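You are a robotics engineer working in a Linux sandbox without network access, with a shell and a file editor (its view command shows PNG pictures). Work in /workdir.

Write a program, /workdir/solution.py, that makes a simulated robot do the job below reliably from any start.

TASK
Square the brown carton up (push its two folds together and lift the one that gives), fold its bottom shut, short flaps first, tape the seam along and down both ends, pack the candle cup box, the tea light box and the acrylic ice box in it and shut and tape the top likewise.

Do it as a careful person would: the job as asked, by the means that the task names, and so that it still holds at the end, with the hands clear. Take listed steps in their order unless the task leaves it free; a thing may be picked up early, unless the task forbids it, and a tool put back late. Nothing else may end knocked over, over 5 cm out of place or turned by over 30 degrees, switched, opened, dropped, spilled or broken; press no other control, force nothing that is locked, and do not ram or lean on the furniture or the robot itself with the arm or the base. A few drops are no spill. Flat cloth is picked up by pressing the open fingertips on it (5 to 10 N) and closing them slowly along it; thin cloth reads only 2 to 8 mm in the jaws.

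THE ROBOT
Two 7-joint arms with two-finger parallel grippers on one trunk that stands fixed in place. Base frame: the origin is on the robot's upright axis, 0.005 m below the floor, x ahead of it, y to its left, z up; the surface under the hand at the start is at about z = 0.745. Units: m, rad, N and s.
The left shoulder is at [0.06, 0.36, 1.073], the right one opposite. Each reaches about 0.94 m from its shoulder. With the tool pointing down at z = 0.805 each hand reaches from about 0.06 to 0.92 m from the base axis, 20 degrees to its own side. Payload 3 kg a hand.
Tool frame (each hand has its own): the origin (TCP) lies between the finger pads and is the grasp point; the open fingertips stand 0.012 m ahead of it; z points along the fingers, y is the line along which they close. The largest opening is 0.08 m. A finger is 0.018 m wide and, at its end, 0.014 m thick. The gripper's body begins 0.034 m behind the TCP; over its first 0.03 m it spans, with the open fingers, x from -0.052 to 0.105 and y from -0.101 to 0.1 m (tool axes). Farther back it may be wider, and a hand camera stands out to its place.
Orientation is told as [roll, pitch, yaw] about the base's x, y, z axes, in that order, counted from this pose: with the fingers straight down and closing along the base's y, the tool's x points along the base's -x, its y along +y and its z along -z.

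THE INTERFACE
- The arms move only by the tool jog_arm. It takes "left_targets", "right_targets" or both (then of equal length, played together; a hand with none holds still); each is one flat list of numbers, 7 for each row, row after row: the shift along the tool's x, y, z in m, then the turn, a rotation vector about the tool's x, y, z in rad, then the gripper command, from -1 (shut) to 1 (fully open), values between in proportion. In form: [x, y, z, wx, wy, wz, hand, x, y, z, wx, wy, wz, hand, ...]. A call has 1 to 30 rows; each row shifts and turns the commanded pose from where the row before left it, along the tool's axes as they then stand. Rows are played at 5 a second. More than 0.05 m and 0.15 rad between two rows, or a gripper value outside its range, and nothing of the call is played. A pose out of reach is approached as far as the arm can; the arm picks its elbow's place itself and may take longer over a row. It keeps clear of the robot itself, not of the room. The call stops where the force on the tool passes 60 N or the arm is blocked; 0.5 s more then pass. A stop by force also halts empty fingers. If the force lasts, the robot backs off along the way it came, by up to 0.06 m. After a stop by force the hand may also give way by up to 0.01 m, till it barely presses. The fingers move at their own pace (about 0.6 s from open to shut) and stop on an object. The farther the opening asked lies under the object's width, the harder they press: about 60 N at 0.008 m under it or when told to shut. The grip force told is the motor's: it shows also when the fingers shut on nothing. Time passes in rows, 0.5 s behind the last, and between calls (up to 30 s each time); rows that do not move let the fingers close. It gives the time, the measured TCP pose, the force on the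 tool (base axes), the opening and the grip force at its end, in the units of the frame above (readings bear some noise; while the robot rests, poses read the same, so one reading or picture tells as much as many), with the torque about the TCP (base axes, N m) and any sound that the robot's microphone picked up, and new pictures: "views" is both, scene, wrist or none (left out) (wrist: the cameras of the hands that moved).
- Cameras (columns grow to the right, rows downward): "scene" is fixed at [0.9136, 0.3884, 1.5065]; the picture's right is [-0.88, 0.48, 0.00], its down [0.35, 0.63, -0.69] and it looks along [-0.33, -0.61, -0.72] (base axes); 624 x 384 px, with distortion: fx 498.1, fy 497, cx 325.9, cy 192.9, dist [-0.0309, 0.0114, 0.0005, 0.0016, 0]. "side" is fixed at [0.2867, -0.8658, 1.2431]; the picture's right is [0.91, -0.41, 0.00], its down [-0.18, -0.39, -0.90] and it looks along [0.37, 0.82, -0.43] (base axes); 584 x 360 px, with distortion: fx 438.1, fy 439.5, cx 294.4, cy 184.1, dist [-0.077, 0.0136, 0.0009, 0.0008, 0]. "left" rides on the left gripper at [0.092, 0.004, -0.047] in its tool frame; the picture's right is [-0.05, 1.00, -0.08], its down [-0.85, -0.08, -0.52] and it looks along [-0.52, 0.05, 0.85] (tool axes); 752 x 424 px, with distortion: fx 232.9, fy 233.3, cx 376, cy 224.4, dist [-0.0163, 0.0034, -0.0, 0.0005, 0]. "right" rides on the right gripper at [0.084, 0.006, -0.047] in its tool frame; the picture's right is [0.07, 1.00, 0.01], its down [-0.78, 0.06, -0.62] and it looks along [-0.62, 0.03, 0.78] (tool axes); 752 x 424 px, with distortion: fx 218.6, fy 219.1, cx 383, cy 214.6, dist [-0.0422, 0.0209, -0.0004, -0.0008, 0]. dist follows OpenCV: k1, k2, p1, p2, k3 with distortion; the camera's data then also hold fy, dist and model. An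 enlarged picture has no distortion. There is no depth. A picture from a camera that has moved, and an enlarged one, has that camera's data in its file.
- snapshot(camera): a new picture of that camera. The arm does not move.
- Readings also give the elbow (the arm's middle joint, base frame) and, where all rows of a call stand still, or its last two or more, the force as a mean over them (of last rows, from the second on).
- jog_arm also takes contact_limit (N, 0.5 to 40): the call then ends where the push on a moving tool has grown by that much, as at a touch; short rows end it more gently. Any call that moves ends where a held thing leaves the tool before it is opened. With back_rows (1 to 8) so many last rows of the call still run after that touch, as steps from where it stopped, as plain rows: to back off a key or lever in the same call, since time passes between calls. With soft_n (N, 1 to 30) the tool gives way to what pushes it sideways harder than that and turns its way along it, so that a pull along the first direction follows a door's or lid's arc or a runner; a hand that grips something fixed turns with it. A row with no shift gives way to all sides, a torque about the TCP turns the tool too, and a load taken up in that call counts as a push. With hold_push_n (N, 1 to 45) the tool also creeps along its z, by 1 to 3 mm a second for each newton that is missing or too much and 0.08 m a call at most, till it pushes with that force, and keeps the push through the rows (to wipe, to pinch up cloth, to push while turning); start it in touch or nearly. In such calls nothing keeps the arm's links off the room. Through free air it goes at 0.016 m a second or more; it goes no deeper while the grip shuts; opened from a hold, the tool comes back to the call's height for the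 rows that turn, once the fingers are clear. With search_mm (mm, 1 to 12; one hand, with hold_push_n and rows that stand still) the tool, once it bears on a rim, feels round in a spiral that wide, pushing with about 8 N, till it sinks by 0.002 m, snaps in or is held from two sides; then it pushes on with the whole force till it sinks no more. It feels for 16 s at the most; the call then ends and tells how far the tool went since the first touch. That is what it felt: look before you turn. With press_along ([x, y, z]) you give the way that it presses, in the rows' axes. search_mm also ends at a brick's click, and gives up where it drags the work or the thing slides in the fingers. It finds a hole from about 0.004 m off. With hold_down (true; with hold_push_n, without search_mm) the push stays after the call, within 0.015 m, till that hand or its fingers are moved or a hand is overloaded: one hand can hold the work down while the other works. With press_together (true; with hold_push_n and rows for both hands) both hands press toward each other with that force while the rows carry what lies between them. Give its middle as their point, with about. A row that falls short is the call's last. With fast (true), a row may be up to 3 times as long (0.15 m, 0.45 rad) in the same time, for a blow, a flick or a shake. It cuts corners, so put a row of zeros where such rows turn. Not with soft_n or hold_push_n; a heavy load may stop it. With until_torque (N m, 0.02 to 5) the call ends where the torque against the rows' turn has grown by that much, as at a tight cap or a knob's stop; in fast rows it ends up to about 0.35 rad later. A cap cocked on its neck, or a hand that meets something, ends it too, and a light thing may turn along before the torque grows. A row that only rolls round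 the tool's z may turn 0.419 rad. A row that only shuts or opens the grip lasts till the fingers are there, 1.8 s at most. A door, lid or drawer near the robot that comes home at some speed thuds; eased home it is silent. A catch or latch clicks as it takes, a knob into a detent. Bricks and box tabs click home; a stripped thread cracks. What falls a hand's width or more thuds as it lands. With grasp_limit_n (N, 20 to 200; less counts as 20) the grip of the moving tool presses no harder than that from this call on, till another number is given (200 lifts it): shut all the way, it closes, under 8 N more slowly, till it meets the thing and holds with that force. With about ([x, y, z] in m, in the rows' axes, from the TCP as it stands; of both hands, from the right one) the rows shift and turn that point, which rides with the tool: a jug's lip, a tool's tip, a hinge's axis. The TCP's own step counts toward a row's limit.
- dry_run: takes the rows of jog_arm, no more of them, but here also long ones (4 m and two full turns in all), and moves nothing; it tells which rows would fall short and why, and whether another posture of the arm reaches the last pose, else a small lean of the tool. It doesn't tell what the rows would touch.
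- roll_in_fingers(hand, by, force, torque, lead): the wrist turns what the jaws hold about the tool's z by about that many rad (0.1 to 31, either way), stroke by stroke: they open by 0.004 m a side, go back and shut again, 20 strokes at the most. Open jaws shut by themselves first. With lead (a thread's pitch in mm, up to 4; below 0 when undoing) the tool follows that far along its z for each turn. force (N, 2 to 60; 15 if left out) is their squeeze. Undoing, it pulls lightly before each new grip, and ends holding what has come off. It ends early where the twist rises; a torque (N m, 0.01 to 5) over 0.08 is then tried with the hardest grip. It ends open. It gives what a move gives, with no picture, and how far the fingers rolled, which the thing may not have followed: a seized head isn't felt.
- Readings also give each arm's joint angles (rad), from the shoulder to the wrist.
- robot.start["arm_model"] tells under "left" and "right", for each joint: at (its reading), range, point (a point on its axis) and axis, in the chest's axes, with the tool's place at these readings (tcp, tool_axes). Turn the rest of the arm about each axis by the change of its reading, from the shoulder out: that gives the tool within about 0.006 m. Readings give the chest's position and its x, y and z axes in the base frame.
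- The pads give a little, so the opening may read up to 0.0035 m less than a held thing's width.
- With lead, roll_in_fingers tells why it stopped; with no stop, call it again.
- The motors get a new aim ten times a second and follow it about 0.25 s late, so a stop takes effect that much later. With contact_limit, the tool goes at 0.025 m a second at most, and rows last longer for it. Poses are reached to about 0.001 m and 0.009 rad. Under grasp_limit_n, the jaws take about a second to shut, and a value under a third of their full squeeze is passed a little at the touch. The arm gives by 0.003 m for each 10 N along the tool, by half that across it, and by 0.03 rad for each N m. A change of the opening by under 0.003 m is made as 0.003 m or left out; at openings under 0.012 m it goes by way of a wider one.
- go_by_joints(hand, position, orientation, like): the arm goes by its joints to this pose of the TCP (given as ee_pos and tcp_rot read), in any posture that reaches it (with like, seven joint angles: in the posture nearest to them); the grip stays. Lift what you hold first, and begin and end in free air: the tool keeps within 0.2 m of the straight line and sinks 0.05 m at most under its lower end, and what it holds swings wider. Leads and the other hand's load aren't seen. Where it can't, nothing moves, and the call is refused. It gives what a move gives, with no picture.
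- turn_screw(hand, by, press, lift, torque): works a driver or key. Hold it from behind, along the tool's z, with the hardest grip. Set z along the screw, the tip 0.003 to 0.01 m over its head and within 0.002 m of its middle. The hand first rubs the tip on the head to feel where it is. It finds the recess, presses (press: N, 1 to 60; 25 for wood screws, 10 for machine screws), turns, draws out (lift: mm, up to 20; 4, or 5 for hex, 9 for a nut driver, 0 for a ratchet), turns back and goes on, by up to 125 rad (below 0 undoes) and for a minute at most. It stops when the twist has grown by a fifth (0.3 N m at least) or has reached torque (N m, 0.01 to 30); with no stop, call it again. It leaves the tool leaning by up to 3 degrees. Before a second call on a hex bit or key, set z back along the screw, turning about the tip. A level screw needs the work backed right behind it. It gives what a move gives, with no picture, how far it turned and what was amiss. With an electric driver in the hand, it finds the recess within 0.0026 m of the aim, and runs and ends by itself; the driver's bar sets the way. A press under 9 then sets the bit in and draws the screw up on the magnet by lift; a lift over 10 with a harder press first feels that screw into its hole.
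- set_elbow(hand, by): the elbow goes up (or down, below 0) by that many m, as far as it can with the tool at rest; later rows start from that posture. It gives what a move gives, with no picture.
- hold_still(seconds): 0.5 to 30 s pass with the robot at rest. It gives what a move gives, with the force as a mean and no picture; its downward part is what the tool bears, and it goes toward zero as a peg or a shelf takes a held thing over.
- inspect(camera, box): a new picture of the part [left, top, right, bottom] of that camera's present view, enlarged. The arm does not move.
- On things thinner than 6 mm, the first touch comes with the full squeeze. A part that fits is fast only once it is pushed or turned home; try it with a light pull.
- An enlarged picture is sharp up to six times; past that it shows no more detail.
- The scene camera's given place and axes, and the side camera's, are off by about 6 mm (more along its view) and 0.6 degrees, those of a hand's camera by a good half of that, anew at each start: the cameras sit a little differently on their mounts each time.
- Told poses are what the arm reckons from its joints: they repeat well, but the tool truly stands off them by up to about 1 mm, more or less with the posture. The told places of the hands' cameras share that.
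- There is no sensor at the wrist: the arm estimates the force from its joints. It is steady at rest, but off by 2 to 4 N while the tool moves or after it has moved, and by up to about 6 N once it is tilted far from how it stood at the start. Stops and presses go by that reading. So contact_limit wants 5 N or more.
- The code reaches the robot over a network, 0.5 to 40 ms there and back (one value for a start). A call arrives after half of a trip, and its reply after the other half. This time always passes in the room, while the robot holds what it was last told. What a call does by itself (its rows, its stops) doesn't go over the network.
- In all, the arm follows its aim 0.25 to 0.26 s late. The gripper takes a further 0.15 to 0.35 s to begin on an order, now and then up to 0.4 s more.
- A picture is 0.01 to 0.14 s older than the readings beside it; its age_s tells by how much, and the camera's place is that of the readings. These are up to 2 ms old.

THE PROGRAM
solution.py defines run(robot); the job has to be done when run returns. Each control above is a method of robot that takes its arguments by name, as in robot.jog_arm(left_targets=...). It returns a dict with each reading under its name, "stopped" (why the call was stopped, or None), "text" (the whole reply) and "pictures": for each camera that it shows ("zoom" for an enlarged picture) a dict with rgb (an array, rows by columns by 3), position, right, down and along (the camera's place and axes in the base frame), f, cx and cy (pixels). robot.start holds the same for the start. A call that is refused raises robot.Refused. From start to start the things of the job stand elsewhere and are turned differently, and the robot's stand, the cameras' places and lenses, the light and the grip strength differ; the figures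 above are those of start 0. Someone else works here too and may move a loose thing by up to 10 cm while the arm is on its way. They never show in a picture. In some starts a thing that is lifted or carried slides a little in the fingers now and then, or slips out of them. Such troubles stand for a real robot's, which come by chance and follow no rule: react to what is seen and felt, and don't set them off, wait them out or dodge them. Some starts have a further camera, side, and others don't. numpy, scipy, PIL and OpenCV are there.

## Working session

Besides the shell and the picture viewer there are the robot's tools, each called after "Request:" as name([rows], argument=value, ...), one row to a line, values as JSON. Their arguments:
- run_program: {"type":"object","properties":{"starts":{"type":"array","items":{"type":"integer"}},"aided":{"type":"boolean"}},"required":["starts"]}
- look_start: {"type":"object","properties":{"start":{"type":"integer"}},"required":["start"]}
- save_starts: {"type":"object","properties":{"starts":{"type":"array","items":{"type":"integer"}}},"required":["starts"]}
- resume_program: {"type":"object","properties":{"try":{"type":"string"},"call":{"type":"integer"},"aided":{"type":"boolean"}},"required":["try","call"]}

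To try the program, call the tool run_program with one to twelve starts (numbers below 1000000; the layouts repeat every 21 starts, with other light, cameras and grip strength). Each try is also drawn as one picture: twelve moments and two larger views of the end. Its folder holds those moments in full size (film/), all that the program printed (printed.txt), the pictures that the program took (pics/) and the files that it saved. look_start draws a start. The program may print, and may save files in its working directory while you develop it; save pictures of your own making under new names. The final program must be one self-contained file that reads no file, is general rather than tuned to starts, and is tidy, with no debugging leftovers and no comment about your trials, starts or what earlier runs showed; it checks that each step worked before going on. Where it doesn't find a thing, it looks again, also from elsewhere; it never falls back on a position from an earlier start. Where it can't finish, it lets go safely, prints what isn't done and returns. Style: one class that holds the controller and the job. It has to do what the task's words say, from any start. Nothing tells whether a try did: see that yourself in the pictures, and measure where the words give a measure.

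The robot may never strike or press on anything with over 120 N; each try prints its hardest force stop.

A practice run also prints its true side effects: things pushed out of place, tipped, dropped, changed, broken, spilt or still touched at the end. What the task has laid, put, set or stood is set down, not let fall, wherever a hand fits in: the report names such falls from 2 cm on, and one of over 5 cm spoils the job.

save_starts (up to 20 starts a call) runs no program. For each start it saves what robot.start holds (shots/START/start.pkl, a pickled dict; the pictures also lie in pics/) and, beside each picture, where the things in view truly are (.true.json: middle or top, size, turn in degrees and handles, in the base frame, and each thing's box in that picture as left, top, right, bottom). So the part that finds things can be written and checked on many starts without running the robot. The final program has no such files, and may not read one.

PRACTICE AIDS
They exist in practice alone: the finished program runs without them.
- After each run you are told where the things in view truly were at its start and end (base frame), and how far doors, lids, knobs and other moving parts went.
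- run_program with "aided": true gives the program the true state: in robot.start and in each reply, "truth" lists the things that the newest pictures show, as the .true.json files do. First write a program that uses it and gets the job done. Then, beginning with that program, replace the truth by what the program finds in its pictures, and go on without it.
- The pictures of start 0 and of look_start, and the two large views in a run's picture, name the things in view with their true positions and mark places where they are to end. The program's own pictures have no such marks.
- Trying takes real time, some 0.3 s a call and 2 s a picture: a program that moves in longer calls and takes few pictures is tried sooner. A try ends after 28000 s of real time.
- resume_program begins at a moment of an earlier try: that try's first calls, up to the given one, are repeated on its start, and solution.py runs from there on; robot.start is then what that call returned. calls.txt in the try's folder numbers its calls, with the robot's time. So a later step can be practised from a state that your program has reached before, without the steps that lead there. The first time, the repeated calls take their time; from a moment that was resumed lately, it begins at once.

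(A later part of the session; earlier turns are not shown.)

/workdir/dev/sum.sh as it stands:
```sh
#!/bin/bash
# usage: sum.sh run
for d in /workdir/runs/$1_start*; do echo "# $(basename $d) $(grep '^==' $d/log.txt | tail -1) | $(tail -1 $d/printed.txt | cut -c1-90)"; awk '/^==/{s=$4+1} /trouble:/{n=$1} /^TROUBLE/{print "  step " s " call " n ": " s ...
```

```bash
cd /workdir && dev/sum.sh 075 | cut -c1-200
```

```text
# 075_start10 == 521 step 26 home t=1293 | The carton is packed, shut and taped.
  step 2 call 52: approach < take < clear_away < make_room < make_room_to_open the acrylic ice box has been moved
# 075_start12 == 212 step 11 make_room_to_tape t=584 | Stopped (a pose was out of reach). Not done: taping the bottom, and all that follows it.
  step 2 call 21: approach < take < clear_away < make_room < make_room_to_open the tea light box has been moved
  step 12 call 265: follow < roll < tape_near_end < tape stopped in row 2 (right hand): the force on the tool passed its limit at 66 N (the readings are from after the stop); the commanded pose is now
  step 12 call 305: follow < tape a pose was out of reach
  step 12 call 345: follow < tape a pose was out of reach
# 075_start15 == 96 step 3 open_up t=257 | Stopped (a pose was out of reach). Not done: squaring the carton up, and all that follows 
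  step 2 call 40: check_load < take < clear_away < make_room < make_room_to_open the tea light box is not in the fingers
  step 4 call 105: follow < slide < clear_away < fetch_gun a pose was out of reach
  step 4 call 119: follow < slide < clear_away < fetch_gun a pose was out of reach
  step 4 call 133: follow < slide < clear_away < fetch_gun a pose was out of reach
# 075_start17 == 516 step 26 home t=1263 | The carton is packed, shut and taped.
  step 17 call 312: follow < move < shift < take < pack stopped in row 4 (left hand): the held thing left the tool; the commanded pose is now the measured one
  step 18 call 347: approach < take < pack the tea light box has been moved
# 075_start3 == 196 step 11 make_room_to_tape t=526 | Stopped (the carton is not to be seen). Not done: taping the bottom, and all that follows 
  step 12 call 248: feel < tape_near_end < tape the roller does not meet the carton
# 075_start6 == 79 step 3 open_up t=209 | Stopped (the tape gun cannot be got at). Not done: squaring the carton up, and all that fo
  step 4 call 83: slide < clear_away < fetch_gun the tape gun cannot be got at
  step 4 call 92: slide < clear_away < fetch_gun the tape gun cannot be got at
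  step 4 call 101: slide < clear_away < fetch_gun the tape gun cannot be got at
# 075_start7 == 97 step 3 open_up t=258 | Stopped (the tape gun cannot be got at). Not done: squaring the carton up, and all that fo
  step 2 call 23: follow < move < shift < take < clear_away < make_room < make_room_to_open stopped in row 4 (left hand): the held thing left the tool; the commanded pose is now the measured one
  step 4 call 101: slide < clear_away < fetch_gun the tape gun cannot be got at
  step 4 call 111: slide < clear_away < fetch_gun the tape gun cannot be got at
  step 4 call 120: slide < clear_away < fetch_gun the tape gun cannot be got at
# 075_start8 == 81 step 3 open_up t=220 | Stopped (the tape gun cannot be got at). Not done: squaring the carton up, and all that fo
  step 4 call 85: slide < clear_away < fetch_gun the tape gun cannot be got at
  step 4 call 94: slide < clear_away < fetch_gun the tape gun cannot be got at
  step 4 call 103: slide < clear_away < fetch_gun the tape gun cannot be got at
# 075_start9 == 78 step 3 open_up t=206 | Stopped (the tape gun cannot be got at). Not done: squaring the carton up, and all that fo
  step 4 call 82: slide < clear_away < fetch_gun the tape gun cannot be got at
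  step 4 call 91: slide < clear_away < fetch_gun the tape gun cannot be got at
  step 4 call 100: slide < clear_away < fetch_gun the tape gun cannot be got at
```

```bash
cd /workdir && ls && wc -l src/*.py && cat src/a_head.py src/a_poses.py src/b_motion.py
```

```text
__pycache__
crop.py
data
dev
mont.py
old
pics
runs
shots
show.py
solution.py
src
start0
tmp
  205 src/a_head.py
  345 src/a_image.py
  197 src/a_poses.py
  121 src/b_motion.py
  117 src/c_look.py
  116 src/d_plan.py
  132 src/e_handle.py
   73 src/f_open.py
  131 src/g_flaps.py
  105 src/h_tape.py
   58 src/j_job.py
  112 src/x_aid.py
 1712 total
"""Erects a flat carton, tapes its bottom, packs three boxes into it and tapes its top."""
from contextlib import suppress
from itertools import islice, product
from types import SimpleNamespace

import cv2
import numpy as np
from scipy.optimize import minimize
from scipy.spatial.transform import Rotation

X, Y, UP = np.eye(3)
DOWN = np.diag([-1.0, 1.0, -1.0])
HANDS = ("left", "right")
SIDE = {"left": 1.0, "right": -1.0}
OTHER = {"left": "right", "right": "left"}
OPEN, SHUT = 1.0, -1.0
ARM, TABLE = 0.715, 0.743
REST = [0.0, -0.3, 0.0, 2.4, 0.0, 1.0, 0.0]
# Where the left hand looks round from: x, y, z, turn inward and tilt. The right hand mirrors it.
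SURVEY = ((0.48, 0.2, 1.16, 0, -12), (0.72, 0.25, 1.1, 0, 0), (0.6, 0.17, 1.13, 85, -8), (0.6, 0.14, 1.13, 165, -15))

# The carton, in metres: wall lengths, hinge heights over its middle, flaps.
LENGTH, WIDTH, BOARD = 0.19, 0.135, 0.0035
LONG_HINGE, SHORT_HINGE, FLAP = 0.0503, 0.046, 0.0675
TO_FLAP_TIPS, TO_SHUT_FACE = 0.119, 0.0538
FLAT = 2.0
# Opening it: the angle between its walls, how far the hands press past the folds, and the lean of each hand.
OPENING = ((FLAT, -0.02, 10, 20), (FLAT, 0, 10, 20), (FLAT, 0.018, 10, 20), (6, 0.018, 10, 20), (15, 0.012, 10, 20),
           (30, 0.007, 10, 20), (45, 0.005, 12, 25), (60, 0.001, 25, 30), (72, 0.001, 31, 30), (83, 0.001, 31, 30))
# Pushing a flap: its fold, how far from its hinge it is touched, and the hand's lean.
# The pads meet the flap squarely as long as they can: slanted, they slip, and the light carton slides away.
PUSHING = ((-62, 0.05, 62), (-25, 0.044, 84), (0, 0.044, 84), (15, 0.043, 74), (30, 0.043, 62), (45, 0.0385, 57),
           (60, 0.03, 57), (90, 0.027, 57), (105, 0.024, 57), (130, 0.021, 55))
# The roller's outermost places: along the seam, over the carton's middle, and the slope of the gun.
TAPE_CORNERS = ((0.14, 0.1, 10), (0.14, 0.007, 10), (-0.085, 0.062, -45), (-0.12, 0.064, -65), (-0.11, 0.005, -65))

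BOXES = {
    "candle cup box": (0.115, 0.052, 0.042),
    "tea light box": (0.12, 0.042, 0.038),
    "acrylic ice box": (0.075, 0.05, 0.04),
}
# Where each goes, along the carton from its middle and over the table, and the roll and the pitch of the hand that
# sets it there: rolled, the hand dips deeper into the opening.
PACKING = {
    "candle cup box": (0.0365, 0.042, 15, 12),
    "tea light box": (-0.0365, 0.043, -15, 12),
    "acrylic ice box": (0.025, 0.0705, 0, 0),
}
SOFT = "candle cup box"
# The leans along a box with which a hand may grip it.
PITCHES = (0, -22, 22)

# Colours, as Lab's a and b over its lightness.
TINTS = {"candle cup box": (0.0, 0.0), "tea light box": (-0.26, -0.14), "acrylic ice box": (0.33, -0.39),
         "tape gun": (0.68, 0.47), "leaflet": (0.0, 0.05)}
CELL = 0.003
SETTING, SQUEEZE, ROLLING_FORCE, HANDLE = 7, 0.005, 5, 0.022

# Points over a hand's body, camera and neck in the tool frame, and over the end of a forearm from the wrist's joint.
HAND = np.array([*product((-0.045, 0.03), (-0.101, -0.05, 0, 0.05, 0.101), (-0.034, -0.07, -0.11)),
                 *product((0.074, 0.111), (-0.022, 0.022), (-0.05, -0.086)),
                 *((*rim, z) for rim in ((0.06, 0), (0, 0.06), (-0.06, 0), (0, -0.06)) for z in (-0.16, -0.2, -0.24, -0.29))])
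FOREARM = np.array([*product((0.04, -0.05, -0.14), (-0.045, 0.04, 0.125), (-0.04, 0.04))])
# The edges of a fingertip in the tool frame; two places on the tape gun, from where it is gripped.
FINGERTIP = np.array([[0.0065, 0, 0.012], [-0.0065, 0, 0.012], [0.009, 0, 0.0095], [-0.009, 0, 0.0095]])
ROLL_TOP = np.array([0.074, 0.0275, 0.0245])
ROLLER = np.array([0.1807, -0.0327, 0.0])


def require(condition, complaint):
    if not condition:
        raise RuntimeError(complaint)


def first(entry):
    return entry[0]


# ---------------------------------------------------------------------- geometry

def length(v):
    return np.linalg.norm(v, axis=-1)


def unit(v):
    return v / length(v)[..., None]


def cos(degrees):
    return np.cos(np.radians(degrees))


def sin(degrees):
    return np.sin(np.radians(degrees))


def wrap(degrees, period=360):
    return (degrees + period / 2) % period - period / 2


def heading(degrees):
    return np.array([cos(degrees), sin(degrees), 0.0])


def bearing(v):
    return np.degrees(np.arctan2(v @ Y, v @ X))


def turn(axis, degrees):
    return Rotation.from_rotvec(np.radians(degrees) * np.asarray(axis, float)).as_matrix()


def frame(z, x):
    """The axes whose z is given and whose x lies nearest to the given one."""
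    z = unit(z)
    x = unit(x - z * (x @ z))
    return np.column_stack([x, np.cross(z, x), z])


def slant(out, degrees):
    """The upright, leant toward `out`."""
    return UP * cos(degrees) + out * sin(degrees)


def lean(out, degrees):
    """A tool that points down, its wrist and its camera leant toward `out`."""
    return frame(-slant(out, degrees), slant(out, degrees + 90))


def touching(point, normal, axes):
    """The tool position at which the fingertips touch a plane at `point`."""
    tip = axes[:, 2] * 0.012
    return point - tip + normal * (tip @ normal - min(FINGERTIP @ axes.T @ normal))


def jaws(opening):
    return float(np.clip(opening / 0.04 - 1, -1, 1))


def back_from(pose, distance):
    return (pose[0] - pose[1][:, 2] * distance, *pose[1:])


def raised(pose, height):
    return (pose[0] + UP * height, *pose[1:])


# ---------------------------------------------------------------------- the arms

def shoulder(hand):
    return np.array([0.06, 0.36 * SIDE[hand], 1.073])


def wrist(hand, position, axes):
    """Where the wrist's joint stands from the shoulder."""
    flange = position - axes[:, 2] * 0.21 - shoulder(hand)
    return flange - 0.088 * unit(flange - axes[:, 2] * (flange @ axes[:, 2:]))


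def middle_roll(hand, position):
    return bearing(position - shoulder(hand)) - 45 * SIDE[hand]


def roll_of(hand, position, axes):
    """By how many degrees the tool is rolled from the middle of the wrist's range."""
    return wrap(bearing(np.cross(axes[:, 1], UP) - axes[:, 0]) - middle_roll(hand, position))


def swing_and_roll(hand, position, axes, before):
    """Splits an orientation into a tilt and a roll that stays in the wrist's range, or close to the roll before."""
    normal = np.cross(-UP, axes[:, 2])
    tilt = normal / max(np.linalg.norm(normal), 1e-9) * np.arccos(np.clip(-axes[2, 2], -1, 1))
    roll = np.radians(middle_roll(hand, position) + roll_of(hand, position, axes))
    step = wrap(roll - before, 2 * np.pi)
    return np.r_[tilt, before + step if abs(step) < 0.4 else roll]


def forearm(joint):
    """The direction of the forearm that brings the wrist's joint to its place."""
    reach = length(joint)[..., None]
    slope = np.arcsin(joint[..., 2:] / reach) - np.arccos(np.minimum((reach + 0.0476 / reach) / 0.786, 1)) - 0.21
    return unit(joint * [1, 1, 0]) * np.cos(slope) + UP * np.sin(slope)


def strain(hand, position, axes):
    """How near a pose comes to the other hand's home or to an end of the reach, the wrist's bend or its roll. 1 is the end."""
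    joint = wrist(hand, position, axes)
    reach, sideways = length(joint) / ARM, unit(np.cross(UP, joint))
    bend = np.cross(forearm(joint), sideways) @ axes[:, 2] - (sideways @ axes[:, 2]) ** 2
    roll = abs(roll_of(hand, position, axes)) / (190 + 32 * axes[2, 2])
    across = 0.73 - SIDE[hand] * (position - axes[:, 2] * 0.1) @ Y
    return np.max([across, reach, 1.24 - reach, 0.78 + 0.4 * bend, 0.7 + 0.3 * roll], axis=0)


def arm_points(hand, position, axes, grip=OPEN):
    """Points over the outside of a hand and its forearm, the twelve of the fingers first."""
    fingers = [(x, side * (0.02 * (grip + 1) + y), z) for side in (-1, 1) for x in (-0.009, 0.009)
               for y, z in ((0, 0.012), (0.014, 0.012), (0.02, -0.012))]
    joint = wrist(hand, position, axes)
    ahead = forearm(joint)
    hinge = unit(np.cross(ahead, axes[:, 2]))
    strut = (shoulder(hand) + joint)[..., None, :] + FOREARM @ np.stack([ahead, hinge, np.cross(ahead, hinge)], axis=-2)
    return np.concatenate([position[..., None, :] + np.r_[fingers, HAND] @ axes.T, strut], axis=-2)


# ---------------------------------------------------------------------- poses of the hands

def opening(carton, angle, press, prop_lean, lift_lean):
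    """Both hands at the folds of the lying carton: one props the fold on the table, the other lifts the one that gives."""
    along, edge = heading(carton.yaw), FINGERTIP[3]
    prop, lifter = HANDS if along[1] < 0 else HANDS[::-1]
    low = carton.middle - along * LENGTH / 2
    high = carton.middle + along * LENGTH / 2 + slant(along, 90 - angle) * WIDTH
    prop_axes, lift_axes = lean(-along, prop_lean), lean(along, lift_lean)
    height = 0.0155 * sin(prop_lean) + 0.0025 * cos(prop_lean) + 0.0004 - BOARD
    steep = angle > 50
    inward = press / 2 + steep * (height * cos(angle) - BOARD) / sin(angle)
    return {prop: (low + UP * height + along * inward - prop_axes @ edge, prop_axes, jaws(0.04)),
            lifter: (high - unit(high - low) * press / 2 + steep * (UP * 0.003 - along * 0.002) - lift_axes @ edge, lift_axes, jaws(0.04))}


def raising(carton, away=0.0):
    """The ways, (hand, pose), to take the bottom flap of the lying carton's uppermost wall, or to stand `away` from it."""
    along, bottom = heading(carton.yaw), heading(carton.yaw - 90)
    hinge = carton.middle + slant(along, 90 - carton.angle) * WIDTH + bottom * (LONG_HINGE + away)
    return [(hand, (*on_flap(hinge - slant(bottom, 45) * 0.014, bottom, along * along[1] * SIDE[hand], 45), OPEN))
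            for hand in HANDS]


def sides(carton, long):
    """The outward direction of the long or the short wall that faces each hand."""
    out = heading(carton.yaw + 90 + (0 if long else carton.angle))
    toward = out if long else heading(carton.yaw)
    return {hand: out * np.copysign(SIDE[hand], (out @ toward) * toward[1] * SIDE[hand]) for hand in HANDS}


def hinge_of(carton, out):
    """The middle of the upper hinge of the wall that faces `out`."""
    along, across = heading(carton.yaw), heading(carton.yaw + carton.angle)
    if abs(out @ along) < 0.1:
        return carton.middle + across * np.sign(out @ across) * WIDTH / 2 + UP * LONG_HINGE
    return carton.middle + along * np.sign(out @ along) * LENGTH / 2 + UP * SHORT_HINGE


def held_flaps(carton, long):
    """For each hand its flap: the hinge, the outward direction and the side of the hand's camera."""
    return {hand: (hinge_of(carton, out), out, np.cross(UP, out) * SIDE[hand]) for hand, out in sides(carton, long).items()}


def on_flap(hinge, out, camera, splay, tilt=None):
    """A hand that holds a flap which is splayed outward by so many degrees."""
    return hinge + slant(out, splay) * 0.05, frame(-slant(out, splay if tilt is None else tilt), camera)


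def bending(flaps, splay, lift):
    return {hand: raised(on_flap(*flap, splay), lift) for hand, flap in flaps.items()}


def flap_index(carton, out):
    return int(np.argmax([heading(carton.yaw + side + wall) @ out for side in (-90, 90) for wall in (carton.angle, 180)]))


def near_flap(carton):
    """The outward direction of the open flap that faces the robot, or else the left."""
    outs = [out for long in (False, True) for out in sides(carton, long).values()]
    return min(outs, key=lambda out: out @ [1, -0.5, 0] + (carton.folds[flap_index(carton, out)] > 20))


def far_side(carton):
    """The outward direction of the long wall that faces away from the robot."""
    return heading(wrap(carton.yaw + 90, 180))


def swivelling(carton, goal, by):
    """The carton's near flap at steps along a turn and a slide to a goal."""
    out, flaps = near_flap(carton), []
    for step in between(carton, changed(carton, middle=goal, yaw=carton.yaw + by)):
        turned = turn(UP, step.yaw - carton.yaw) @ out
        flaps.append((hinge_of(step, turned), turned, np.cross(turned, UP)))
    return flaps


def on_face(carton, out, fold, radius, axes):
    """A hand whose fingertips touch the outside of a flap that is folded inward by so many degrees."""
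    normal = slant(out, 90 - fold)
    return touching(hinge_of(carton, out) + slant(out, -fold) * radius + normal * BOARD, normal, axes), axes, jaws(0.07)


def pushing(carton, outs, fold, away=0.0):
    """Hands that push their flaps in from the side, or stand `away` from them."""
    folds, radii, leans = np.transpose(PUSHING)
    return {hand: back_from(on_face(carton, out, fold, np.interp(fold, folds, radii), lean(out, np.interp(fold, folds, leans))), away)
            for hand, out in outs.items()}


def pressing(carton, out, camera):
    """The poses through which a hand presses a half folded long flap home from above."""
    return [on_face(carton, out, fold, 0.046, frame(-slant(out, 18), camera)) for fold in (35, 58, 70, 84, 100)]


def trapping(carton, fold, height):
    """The left hand on the side edge of the far long flap; the right one's open fingertips so high over both short flaps."""
    out, side = far_side(carton), np.cross(UP, far_side(carton))
    flap = slant(out, -fold)
    return {"left": (hinge_of(carton, out) + flap * 0.053 + side * (LENGTH / 2 - 0.013), frame(-side - flap * 0.15, -flap)),
            "right": (carton.middle - out * 0.03 + UP * (SHORT_HINGE + BOARD + 0.012 + height), frame(-UP, -out), OPEN)}


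def clasping(carton, lift, turned, squeeze):
    """Both hands with their fingertips on the long walls of the carton, which is lifted and turned end over end."""
    outs, poses = sides(carton, True), {}
    for hand, out in outs.items():
        axes = turn(outs["left"], turned) @ lean(out, 77 + 26 * turned / 180)
        spot = carton.middle + UP * (lift - 0.009) + out * (WIDTH / 2 + BOARD - squeeze)
        poses[hand] = touching(spot, out, axes), axes, OPEN
    return poses


def seam(carton):
    """The direction of the seam, away from the robot."""
    return heading(wrap(carton.yaw, 180))


def rolling(carton, along, up, slope):
    """The tape gun with its roller at a place of the carton's section along the seam."""
    ahead = seam(carton)
    axes = frame(np.cross(ahead, UP), -slant(ahead, slope))
    return changed(thing("tape gun", carton.middle + ahead * along + UP * up - axes @ ROLLER), frame=axes)


def grips(item, pitches):
    """The ways, (hand, pose), to grip the tape gun by its handle or a box across its width."""
    along = heading(item.yaw)
    if item.name == "tape gun":
        return [("right", (item.middle + UP * 0.001, frame(-UP, -along), jaws(0.055)))]
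    _, width, height = item.size
    poses = [(item.middle + UP * (height / 2 - 0.015) + slant(way, pitch) * 0.012, frame(-slant(way, pitch), -way),
              jaws(width + 0.016)) for way in (along, -along) for pitch in pitches]
    return [(hand, pose) for pose in poses for hand in HANDS]


def presses(item):
    """The ways, (hand, pose), to set fingertips on a thing's top. On the tape gun it is the edge of one pad."""
    if item.name == "tape gun":
        roll = item.middle + axes_of(item) @ ROLL_TOP
        out = unit((roll - shoulder("right")) * [1, 1, 0])
        tools = [frame(-slant(out, -tilt), np.cross(out, UP)) for tilt in (20, 27, 34)]
        return [("right", (roll - out * 0.04 - axes @ [0, -0.025, 0.012], axes, jaws(0.05))) for axes in tools]
    if item.name == "carton":
        spot, yaws, grip = item.middle + heading(item.yaw) * LENGTH / 2 + UP * 0.008, range(0, 360, 45), OPEN
    else:
        spot, yaws, grip = item.middle + UP * item.size[2] / 2, (90, 270), jaws(item.size[0] - 0.045)
    return [(hand, (spot + UP * 0.012, frame(-UP, heading(item.yaw + yaw)), grip)) for yaw in yaws for hand in HANDS]


def carried(pose, item, goal):
    """Where a hand's pose on a thing comes to when the thing is brought to a goal."""
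    spin = axes_of(goal) @ axes_of(item).T
    return (goal.middle + spin @ (pose[0] - item.middle), spin @ pose[1], *pose[2:])


def room(hand, pose, blocks):
    """How much a pose has to spare, in the arm's reach and round the hand."""
    return np.minimum(ARM * (1 - strain(hand, *pose[:2])), clearance(arm_points(hand, *pose), blocks))


def toil(hand, pose, blocks):
    """Ranks poses: by their strain, unless they lack room."""
    return max(strain(hand, *pose[:2]), 0.88) ** 8 - 200 * min(room(hand, pose, blocks), 0.005)


def most_room(ways, shifts, blocks):
    """The room that the best of the ways has, for each shift of these."""
    return np.max([room(hand, (pose[0] + shifts, *pose[1:]), blocks) for hand, pose in ways], axis=0)


def reach_to_spare(stages, shifts):
    """How much reach the arms have to spare through all stages, for each shift of these."""
    return ARM * (1 - np.max([strain(hand, pose[0] + shifts, pose[1]) for stage in stages for hand, pose in stage.items()], axis=0))


def taken_up(stages, items):
    """Points, about a centimetre apart, over the hands at all stages and over the things."""
    points = np.concatenate([arm_points(hand, *pose) for stage in stages for hand, pose in stage.items()] + [*map(outline, items)])
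    return points[np.unique(np.round(points / 0.01), axis=0, return_index=True)[1]]


def leaving_room(options, count):
    """Of the options, (effort, thing at a place), the one that is easiest together with so many more apart from it."""
    options = sorted(options, key=first)[::len(options) // 700 + 1]
    efforts, rims = np.array([effort for effort, _ in options]), np.array([outline(item) for _, item in options])
    apart = free = np.array([clearance(rims, blocks_of([item])) > 0.042 for _, item in options])
    total = 1.01 * efforts
    for _ in range(count):
        further = np.where(free, efforts, 9)
        total, free = total + further.min(axis=1), free & apart[further.argmin(axis=1)]
    return options[total.argmin()][1]


def risk(*margins):
    """Grows steeply as any of the margins shrinks, and passes 1 before one is used up."""
    return sum(np.exp(-margin / 0.012) for margin in margins)
class CartonJob:
    """Drives the two arms through the whole job."""

    def __init__(self, robot):
        self.robot = robot
        self.reading = robot.start
        self.aim = {hand: self.pose(hand) for hand in HANDS}
        self.grip = {hand: OPEN for hand in HANDS}
        self.wound = {hand: 0.0 for hand in HANDS}
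        self.mounts = {hand: SimpleNamespace(error=np.zeros(6)) for hand in HANDS}
        self.table, self.table_edges = TABLE, []
        self.carton = self.gun = self.leaflet = None
        self.boxes = []
        self.work = self.gun_home = self.load = self.roller = None
        self.holding_down = self.squared = False

    # ------------------------------------------------------------------ moving

    def pose(self, hand):
        axes = Rotation.from_euler("xyz", self.reading[hand + "_tcp_rot"]).as_matrix() @ DOWN
        return np.array(self.reading[hand + "_ee_pos"]), axes

    def force(self, hand):
        return np.array(self.reading[hand + "_ft_force"])

    def gap(self, hand):
        return self.reading[hand + "_finger_gap"]

    def rows(self, goals, speed, spin):
        """Divides the ways through the goals, (position, axes, grip) for each hand, into rows."""
        now = {hand: (*self.aim[hand], self.grip[hand]) for hand in goals}
        rows = {hand: [] for hand in goals}
        for stage in zip(*goals.values()):
            legs, count = {}, 1
            for hand, goal in zip(goals, stage):
                start = now[hand]
                goal = tuple(goal) + (None,) * (3 - len(goal))
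                end = now[hand] = tuple(a if b is None else b for a, b in zip(start, goal))
                first = swing_and_roll(hand, *start[:2], self.wound[hand])
                last = swing_and_roll(hand, *end[:2], first[3])
                self.wound[hand] = last[3]
                angle = np.linalg.norm((last - first)[:3]) + abs(last[3] - first[3])
                count = max(count, int(np.ceil(max(np.linalg.norm(end[0] - start[0]) / speed, angle / spin) / 0.2)))
                legs[hand] = start[0], end[0], first, last, end[2]
            for hand, (here, there, first, last, grip) in legs.items():
                for share in np.arange(1, count + 1) / count:
                    angles = first + (last - first) * share
                    axes = Rotation.from_rotvec(angles[:3]) * Rotation.from_rotvec(UP * angles[3])
                    rows[hand].append((here + (there - here) * share, axes.as_matrix() @ DOWN, grip))
        return rows

    def targets(self, hand, rows):
        position, axes = self.aim[hand]
        numbers = []
        for there, to_axes, grip in rows:
            numbers += [*axes.T @ (there - position), *Rotation.from_matrix(axes.T @ to_axes).as_rotvec(), grip]
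            position, axes = there, to_axes
        return [float(number) for number in numbers]

    def follow(self, goals, speed=0.22, spin=0.7, **options):
        """Moves the hands through their goals. Returns False where a touch ended the move."""
        rows = self.rows(goals, speed, spin)
        for first in range(0, len(next(iter(rows.values()))), 30):
            part = {hand: rows[hand][first:first + 30] for hand in rows}
            targets = {hand + "_targets": self.targets(hand, part[hand]) for hand in part}
            self.reading = self.robot.jog_arm(**targets, **options)
            stopped, short = self.reading["stopped"], "out of reach" in self.reading["text"]
            for hand in part:
                self.aim[hand] = self.pose(hand) if stopped or short else part[hand][-1][:2]
                self.grip[hand] = part[hand][-1][2]
            if stopped and "contact_limit" in options:
                return False
            require(not stopped and not short, stopped or "a pose was out of reach")
        return True

    def move(self, *stages, **options):
        """Moves the hands together through stages, each a goal for every hand."""
        return self.follow({hand: [stage[hand] for stage in stages] for hand in stages[0]}, **options)

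    def shift(self, hands, by, **options):
        return self.move({hand: (self.aim[hand][0] + by,) for hand in hands}, **options)

    def withdraw(self, hands, distance, speed=0.1):
        self.move({hand: back_from(self.aim[hand], distance) for hand in hands}, speed=speed)

    def settle(self, hands=HANDS, grip=None, **options):
        """Lets the hands rest, so that their forces read true, and sets their fingers."""
        self.follow({hand: [(None, None, grip)] * 3 for hand in hands}, **options)

    def wait(self, seconds):
        self.reading = self.robot.hold_still(seconds=seconds)

    def above(self, hand, position, axes):
        """A place over all things on the table, as nearly above a pose as the arm reaches."""
        position = np.r_[position[:2], max(position[2], self.table + 0.32)]
        while np.linalg.norm(wrist(hand, position, axes)) > 0.97 * ARM:
            position = position + unit((shoulder(hand) - position) * [1, 1, 0]) * 0.005
        return position

    def travel(self, goals):
        """Goes up, over and down to goals in free air. What the hands then lack is made up in the next move."""
        self.follow({hand: [(self.above(hand, *self.aim[hand]),), (self.above(hand, *goal[:2]), *goal[1:]), goal, goal]
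                     for hand, goal in goals.items()})
        self.aim.update({hand: self.pose(hand) for hand in goals})

    def home(self, *hands):
        """Brings hands aside, and unwinds an arm whose shoulder has twisted on the way."""
        goals = {hand: (np.array([0.45, 0.56 * SIDE[hand] - 0.04, self.table + 0.33]), DOWN) for hand in hands}
        if any(np.linalg.norm(self.aim[hand][0] - goals[hand][0]) > 0.02 for hand in hands):
            self.travel(goals)
        for hand in hands:
            if abs(self.reading[hand + "_joint angles"][2]) > 0.6:
                with suppress(self.robot.Refused):
                    self.reading = self.robot.go_by_joints(hand=hand, position=self.aim[hand][0].tolist(),
                                                           orientation=[0, 0, 0], like=REST)
                self.aim[hand] = self.pose(hand)

    def make_way(self, hand):
        if not self.holding_down:
            self.home(OTHER[hand])
```

```bash
cd /workdir && cat src/d_plan.py src/e_handle.py
```

```text
    # ------------------------------------------------------------------ planning

    def on_table(self, points):
        """How far each point lies inside the table's edges."""
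        return np.min([1 + 0 * points @ X] + [offset - points @ normal for normal, offset in self.table_edges], axis=0)

    def standing(self, place, yaw, shut, folds=0.0):
        """The squared carton as it would stand on its flaps' tips or on its shut bottom."""
        middle = np.r_[place[:2], self.table + (TO_SHUT_FACE if shut else TO_FLAP_TIPS)]
        return thing("carton", middle, yaw, lying=False, angle=90.0, folds=np.full(4, folds), lower_fold=90 * shut)

    def work_at(self, yaw, long, closings=(False, True)):
        """The hands' outermost stages round a carton at the origin, and the room that this work takes up.
        Of the closing work, only that is counted for which the carton stands as `closings` tells."""
        stages, items = [], []
        for shut in (False, True):
            carton = self.standing(np.zeros(2), yaw, shut, -55.0 * shut)
            stages += [{"left": on_flap(*flap, 12)} for flap in swivelling(carton, carton.middle, -90)[::3]]
            items += [changed(carton, yaw=yaw + by) for by in (0, 30, 60)]
            if shut:
                stages += [bending(held_flaps(carton, long), *stage) for stage in ((107, 0.08), (55, 0))]
            elif long:
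                stages += [clasping(carton, *stage) for stage in ((0, 0, -0.03), (0.06, 60, 0), (0.06, 120, 0), (-0.048, 180, -0.03))]
            if shut in closings:
                guns = [rolling(carton, *place) for place in TAPE_CORNERS if long]
                stages += [pushing(carton, sides(carton, long), *stage) for stage in ((-62, 0.05), (-25, 0))]
                stages += [trapping(carton, fold, 0) for fold in (carton.folds[1], 60) if not long]
                stages += [{"right": (gun.middle, gun.frame @ DOWN)} for gun in guns]
                items += guns
        return stages, taken_up(stages, items)

    def plan_work(self):
        """Chooses where the carton is to stand, and its yaws for work on the long and on the short flaps."""
        places, options = level_grid(X * 0.56, 10, 0.016).reshape(-1, 3), {True: [], False: []}
        for long, yaw in ((True, 0), (True, 5), (True, 10), (False, -100), (False, -90), (False, -80)):
            stages, points = self.work_at(yaw, long)
            leaflet, gun = (clearance(points + places[:, None], blocks_of([item])) for item in (self.leaflet, self.gun))
            cost = risk(reach_to_spare(stages, places), leaflet, self.on_table(places) - 0.11) + 0.1 * risk(gun.clip(0))
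            options[long].append((cost + 0.004 * abs(wrap(yaw, 90)) + 0.5 * length(places - X * 0.56), yaw))
        best = sum(np.min([*map(first, choices)], axis=0) for choices in options.values()).argmin()
        yaws = {long: min(choices, key=lambda choice: choice[0][best])[1] for long, choices in options.items()}
        early, whole = (np.concatenate([self.work_at(yaw, long, closings)[1] for long, yaw in yaws.items()]) + places[best]
                        for closings in ([False], [False, True]))
        packing = [self.standing(places[best], yaws[False], True, -55.0), self.within_grasp(self.gun, [self.leaflet]), self.leaflet]
        self.work = SimpleNamespace(place=places[best], yaws=yaws, till_packed=early, till_done=whole, packing=blocks_of(packing))
        self.log("work")

    def plan_opening(self):
        """Chooses where the flat carton is to be opened. Returns it there, and the room that squaring it up takes."""
        flat, fixed, options = self.carton, blocks_of([self.leaflet, self.gun]), []
        shifts = level_grid(self.work.place - flat.middle * [1, 1, 0], 10, 0.02).reshape(-1, 3)
        for by in range(-100, 101, 10):
            turned = changed(flat, yaw=flat.yaw + by)
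            stages, ways = [opening(turned, *stage) for stage in OPENING[::3]], raising(changed(turned, angle=35), 0.02)
            points = taken_up(stages + [dict(ways)], [turned])
            ends = flat.middle + heading(turned.yaw) * [[-0.095], [0.2]] + shifts[:, None]
            cost = risk(reach_to_spare(stages, shifts) - 0.01, most_room(ways, shifts, fixed) - 0.01,
                        clearance(points + shifts[:, None], fixed),
                        self.on_table(flat.middle + shifts) - 0.08, self.on_table(ends).min(axis=1) - 0.03)
            options += [(effort, changed(turned, middle=flat.middle + shift), points + shift)
                        for effort, shift in zip(cost + 0.7 * length(shifts) + 0.001 * abs(by), shifts) if effort < 3]
        least = min(clearance(outline(flat), fixed), 0.01) - 0.003
        standing = [self.standing(self.work.place, yaw, True) for yaw in range(0, 180, 15)]
        for _, goal, points in sorted(options, key=first):
            if clearance(taken_up([], between(flat, goal)), fixed) > least:
                return goal, np.concatenate([points, taken_up([], between(flat, goal) + standing)])
        raise RuntimeError("there is no room to open the carton")

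    def others(self, item):
        return [other for other in (self.leaflet, self.gun, self.carton, *self.boxes) if other and other.name != item.name]

    def free_grips(self, item, pitches=PITCHES):
        return [way for way in grips(item, pitches) if room(*way, blocks_of(self.others(item))) > 0.002]

    def shifts_on_table(self, item, cells, cell):
        """The shifts that leave a thing safely on the table, and its outline after each."""
        shifts = level_grid(0 * X, cells, cell).reshape(-1, 3)
        rims = outline(item) + shifts[:, None]
        safe = self.on_table(rims).min(axis=1) > (-0.03 if item is self.gun else 0.005)
        safe &= length((item.middle + shifts)[:, :2]) < 1.05
        return shifts[safe], rims[safe]

    def within_grasp(self, item, others):
        """The thing at the nearest place that it can slide to among the others, and where it is good to grip."""
        (shifts, rims), solid = self.shifts_on_table(item, 30, 0.01), blocks_of(others)
        least = min(clearance(outline(item), solid), 0.006) - 0.002
        cost = risk(most_room(grips(item, PITCHES), shifts, solid) - 0.003) + 0.5 * length(shifts)
        cost += np.any([clearance(rims - shifts[:, None] * share, solid) < least for share in np.arange(0, 1, 0.1)], axis=0)
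        require(cost.min(initial=1) < 1, "the %s cannot be got at" % item.name)
        return changed(item, middle=item.middle + shifts[cost.argmin()])

    def free_spot(self, item, busy, pitches):
        """The thing at a place that it can be lifted to and gripped at again. That is clear of the busy points or,
        failing this, near the middle, where the other hand can take it on."""
        others, options = self.others(item), []
        solid, loose = blocks_of(others), blocks_of([other for other in others if other.name in (*BOXES, "tape gun")])
        for by in range(-90, 91, 30):
            turned = changed(item, yaw=item.yaw + by)
            if item.name in BOXES:
                turned.middle = np.r_[item.middle[:2], self.table + item.size[2] / 2]
            shifts, rims = self.shifts_on_table(turned, 40, 0.015)
            cost = risk(clearance(rims, solid) - 0.005, clearance(rims, loose) - 0.03, self.on_table(rims).min(axis=1) + 0.01)
            shifts, cost = shifts[cost < 1], cost[cost < 1]
            ways = [(hand, carried(pose, item, turned)) for hand, pose in self.free_grips(item)]
            cost += risk(np.minimum(most_room(ways, shifts, solid), most_room(grips(turned, pitches), shifts, solid)) - 0.003)
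            now, later = (clearance(points[points[:, 2] < self.table + 0.08] - shifts[:, None], blocks_of([turned]))
                          for points in (busy, self.work.till_packed))
            upright, leant = (most_room(grips(turned, leans), shifts, self.work.packing) for leans in ([PACKING.get(item.name, [0])[-1]], PITCHES))
            moved_again = (np.minimum(later, upright) < 0.015) + 2 * (leant < 0.015)
            effort = np.where(now > 0.012, risk(now - 0.012) + 0.5 * length(shifts) + 0.5 * moved_again,
                              3 + 5 * length(item.middle + shifts - self.work.place)) + cost + 0.0003 * abs(by)
            options += [(value, changed(turned, middle=item.middle + shift)) for value, shift in zip(effort[cost < 1], shifts[cost < 1])]
        require(options, "there is no room for the " + item.name)
        waiting = [box for box in self.boxes if box is not item and clearance(busy, blocks_of([box])) < 0.012]
        return leaving_room([option for option in options if option[0] < 3] or [min(options, key=first)], len(waiting))

    # ------------------------------------------------------------------ handling things

    def slide(self, item, goal):
        """Presses fingertips on a thing and draws it over the table to a goal."""
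        steps, blocks = between(item, goal), blocks_of(self.others(item))
        hand, pose = min(presses(item), key=lambda way: max(toil(way[0], carried(way[1], item, step), blocks) for step in steps))
        require(min(room(hand, carried(pose, item, step), blocks) for step in steps) > -0.01, "the %s cannot be got at" % item.name)
        self.make_way(hand)
        self.approach(item, {hand: raised(pose, 0.05)})
        self.move({hand: raised(pose, 0.006)}, speed=0.08)
        require(not self.move({hand: raised(pose, -0.012)}, speed=0.012, contact_limit=6),
                "the fingers do not meet the " + item.name)
        self.follow({hand: [carried(self.aim[hand], item, step) for step in steps[:1] * 5 + steps]}, speed=0.07, spin=0.4,
                    hold_push_n={"carton": 16, "tape gun": 10}.get(item.name, 7), press_along=(-UP @ pose[1]).tolist())
        self.log("slid")
        self.aim[hand] = self.pose(hand)
        self.shift([hand], UP * 0.04, speed=0.1)
        item.middle, item.yaw = goal.middle, goal.yaw
        self.find(item)

    def take(self, item, goals, pitches=PITCHES):
        """Grips a thing in the way that suits both its place and one of its goals, and lifts it. Returns that goal."""
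        blocks = blocks_of(self.others(item))
        _, hand, pose, goal = min([(toil(hand, pose, blocks) + toil(hand, carried(pose, item, goal), blocks), hand, pose, goal)
                                   for hand, pose in grips(item, pitches) for goal in goals], key=first)
        self.make_way(hand)
        self.approach(item, {hand: raised(pose, 0.05)})
        require(self.move({hand: pose}, speed=0.05, contact_limit=8), "the fingers met something beside the " + item.name)
        self.close_on(hand, item)
        position, axes = self.pose(hand)
        offset = axes.T @ (item.middle - position) * [1, 0, 1]
        self.load = SimpleNamespace(hand=hand, item=item, offset=offset, axes=pose[1].T @ axes_of(item))
        self.shift([hand], UP * 0.06, speed=0.08)
        self.check_load()
        return goal

    def close_on(self, hand, item):
        """Grips the gun with full force and a box gently. The soft one is not squeezed by more than it can spring back."""
        self.settle([hand], jaws(item.size[1] - 0.003) if item.name == SOFT else SHUT,
                    grasp_limit_n=200 if item is self.gun else 20)
        self.settle([hand])

    def load_width(self):
        return HANDLE if self.load.item is self.gun else self.load.item.size[1]

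    def has_load(self):
        return abs(self.gap(self.load.hand) - self.load_width()) < 0.005 and self.reading[self.load.hand + "_finger_force"] > 3

    def check_load(self):
        require(self.has_load(), "the %s is not in the fingers" % self.load.item.name)

    def look_at_load(self):
        """Sees how the held thing sits between the fingers."""
        load, views = self.load, self.look([self.load.hand])
        self.check_load()
        position, axes = self.pose(load.hand)
        seen = changed(load.item, middle=position + axes @ load.offset, frame=axes @ load.axes, yaw=0.0)
        knobs = [(seen, "middle", seen.frame[:, axis] * 0.004) for axis in (0, 2)] + [(seen, "pitch", 5.0)]
        support = fit(views, [seen], knobs, span=40)
        self.log("load", seen, support)
        if support > 0.35:
            load.offset, load.axes = axes.T @ (seen.middle - position), axes.T @ axes_of(seen)

    def holding(self, goal):
        """The pose of the hand that brings the held thing to a goal."""
        axes = axes_of(goal) @ self.load.axes.T
        return goal.middle - axes @ self.load.offset, axes

    def set_down(self, goal, over=0.02):
        """Lowers the held thing to a goal, feeling its way from so high over it, and lets it go."""
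        hand, item = self.load.hand, self.load.item
        self.travel({hand: raised(self.holding(goal), over + 0.04)})
        self.look_at_load()
        pose = self.holding(goal)
        self.move({hand: raised(pose, over + 0.03)}, {hand: raised(pose, over)}, speed=0.08)
        self.move({hand: raised(pose, -0.002)}, speed=0.05, contact_limit=7)
        self.log("lowered", self.pose(hand)[0] - pose[0])
        self.check_load()
        require(self.pose(hand)[0][2] - pose[0][2] < 0.008, "the %s does not go down" % item.name)
        self.settle([hand], jaws(self.load_width() + 0.009), grasp_limit_n=200)
        item.middle, item.yaw, self.load = goal.middle, goal.yaw, None
        self.withdraw([hand], 0.035, speed=0.05)
        self.shift([hand], UP * over)

    def clear_away(self, item, busy, pitches=PITCHES):
        """Brings a thing out of the busy points' way and to where it can be gripped."""
        self.find(item)
        for _ in range(5):
            if self.free_grips(item, pitches) and clearance(busy, blocks_of([item])) > 0.008:
                return
            if self.free_grips(item):
                self.set_down(self.take(item, [self.free_spot(item, busy, pitches)]))
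            else:
                self.slide(item, self.within_grasp(item, self.others(item)))
        raise RuntimeError("the %s stays in the way" % item.name)

    def make_room(self, busy):
        """Clears the boxes from the busy points, and from the way by which the tape gun is drawn within reach."""
        busy = np.concatenate([busy, taken_up([], between(self.gun, self.within_grasp(self.gun, [self.leaflet])))])
        items = [item for item in self.boxes if clearance(busy, blocks_of([item])) < 0.012]
        while items:
            items.sort(key=lambda item: not self.free_grips(item))
            self.clear_away(items.pop(0), busy)

    def make_room_to_open(self):
        self.plan_work()
        self.work.flat, busy = self.plan_opening()
        self.make_room(busy)
        if clearance(self.work.place[None] + UP * self.gun.middle[2], blocks_of([self.gun])) < 0.15:
            self.clear_away(self.gun, busy)

    def fetch_gun(self):
        """Draws the tape gun within reach while the carton still lies low under the forearm."""
        if not self.free_grips(self.gun):
            self.clear_away(self.gun, taken_up([dict(raising(self.carton, 0.04))], []))

    def make_room_to_tape(self):
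        hidden = [box.middle for box in self.boxes if most_room(grips(box, PITCHES), 0, self.work.packing) < 0.005]
        self.make_room(np.array([*self.work.till_packed, *hidden]))
        self.clear_away(self.gun, self.work.till_done)

    def put_gun_back(self):
        gun, home = self.gun, self.gun_home
        self.find(gun)
        if near(gun, home, 0.02, 12):
            return
        if self.free_grips(gun) and self.free_grips(home):
            self.set_down(self.take(gun, [home]))
        else:
            self.slide(gun, home)
        require(near(gun, home, 0.035, 22), "the tape gun is not in its place")
```

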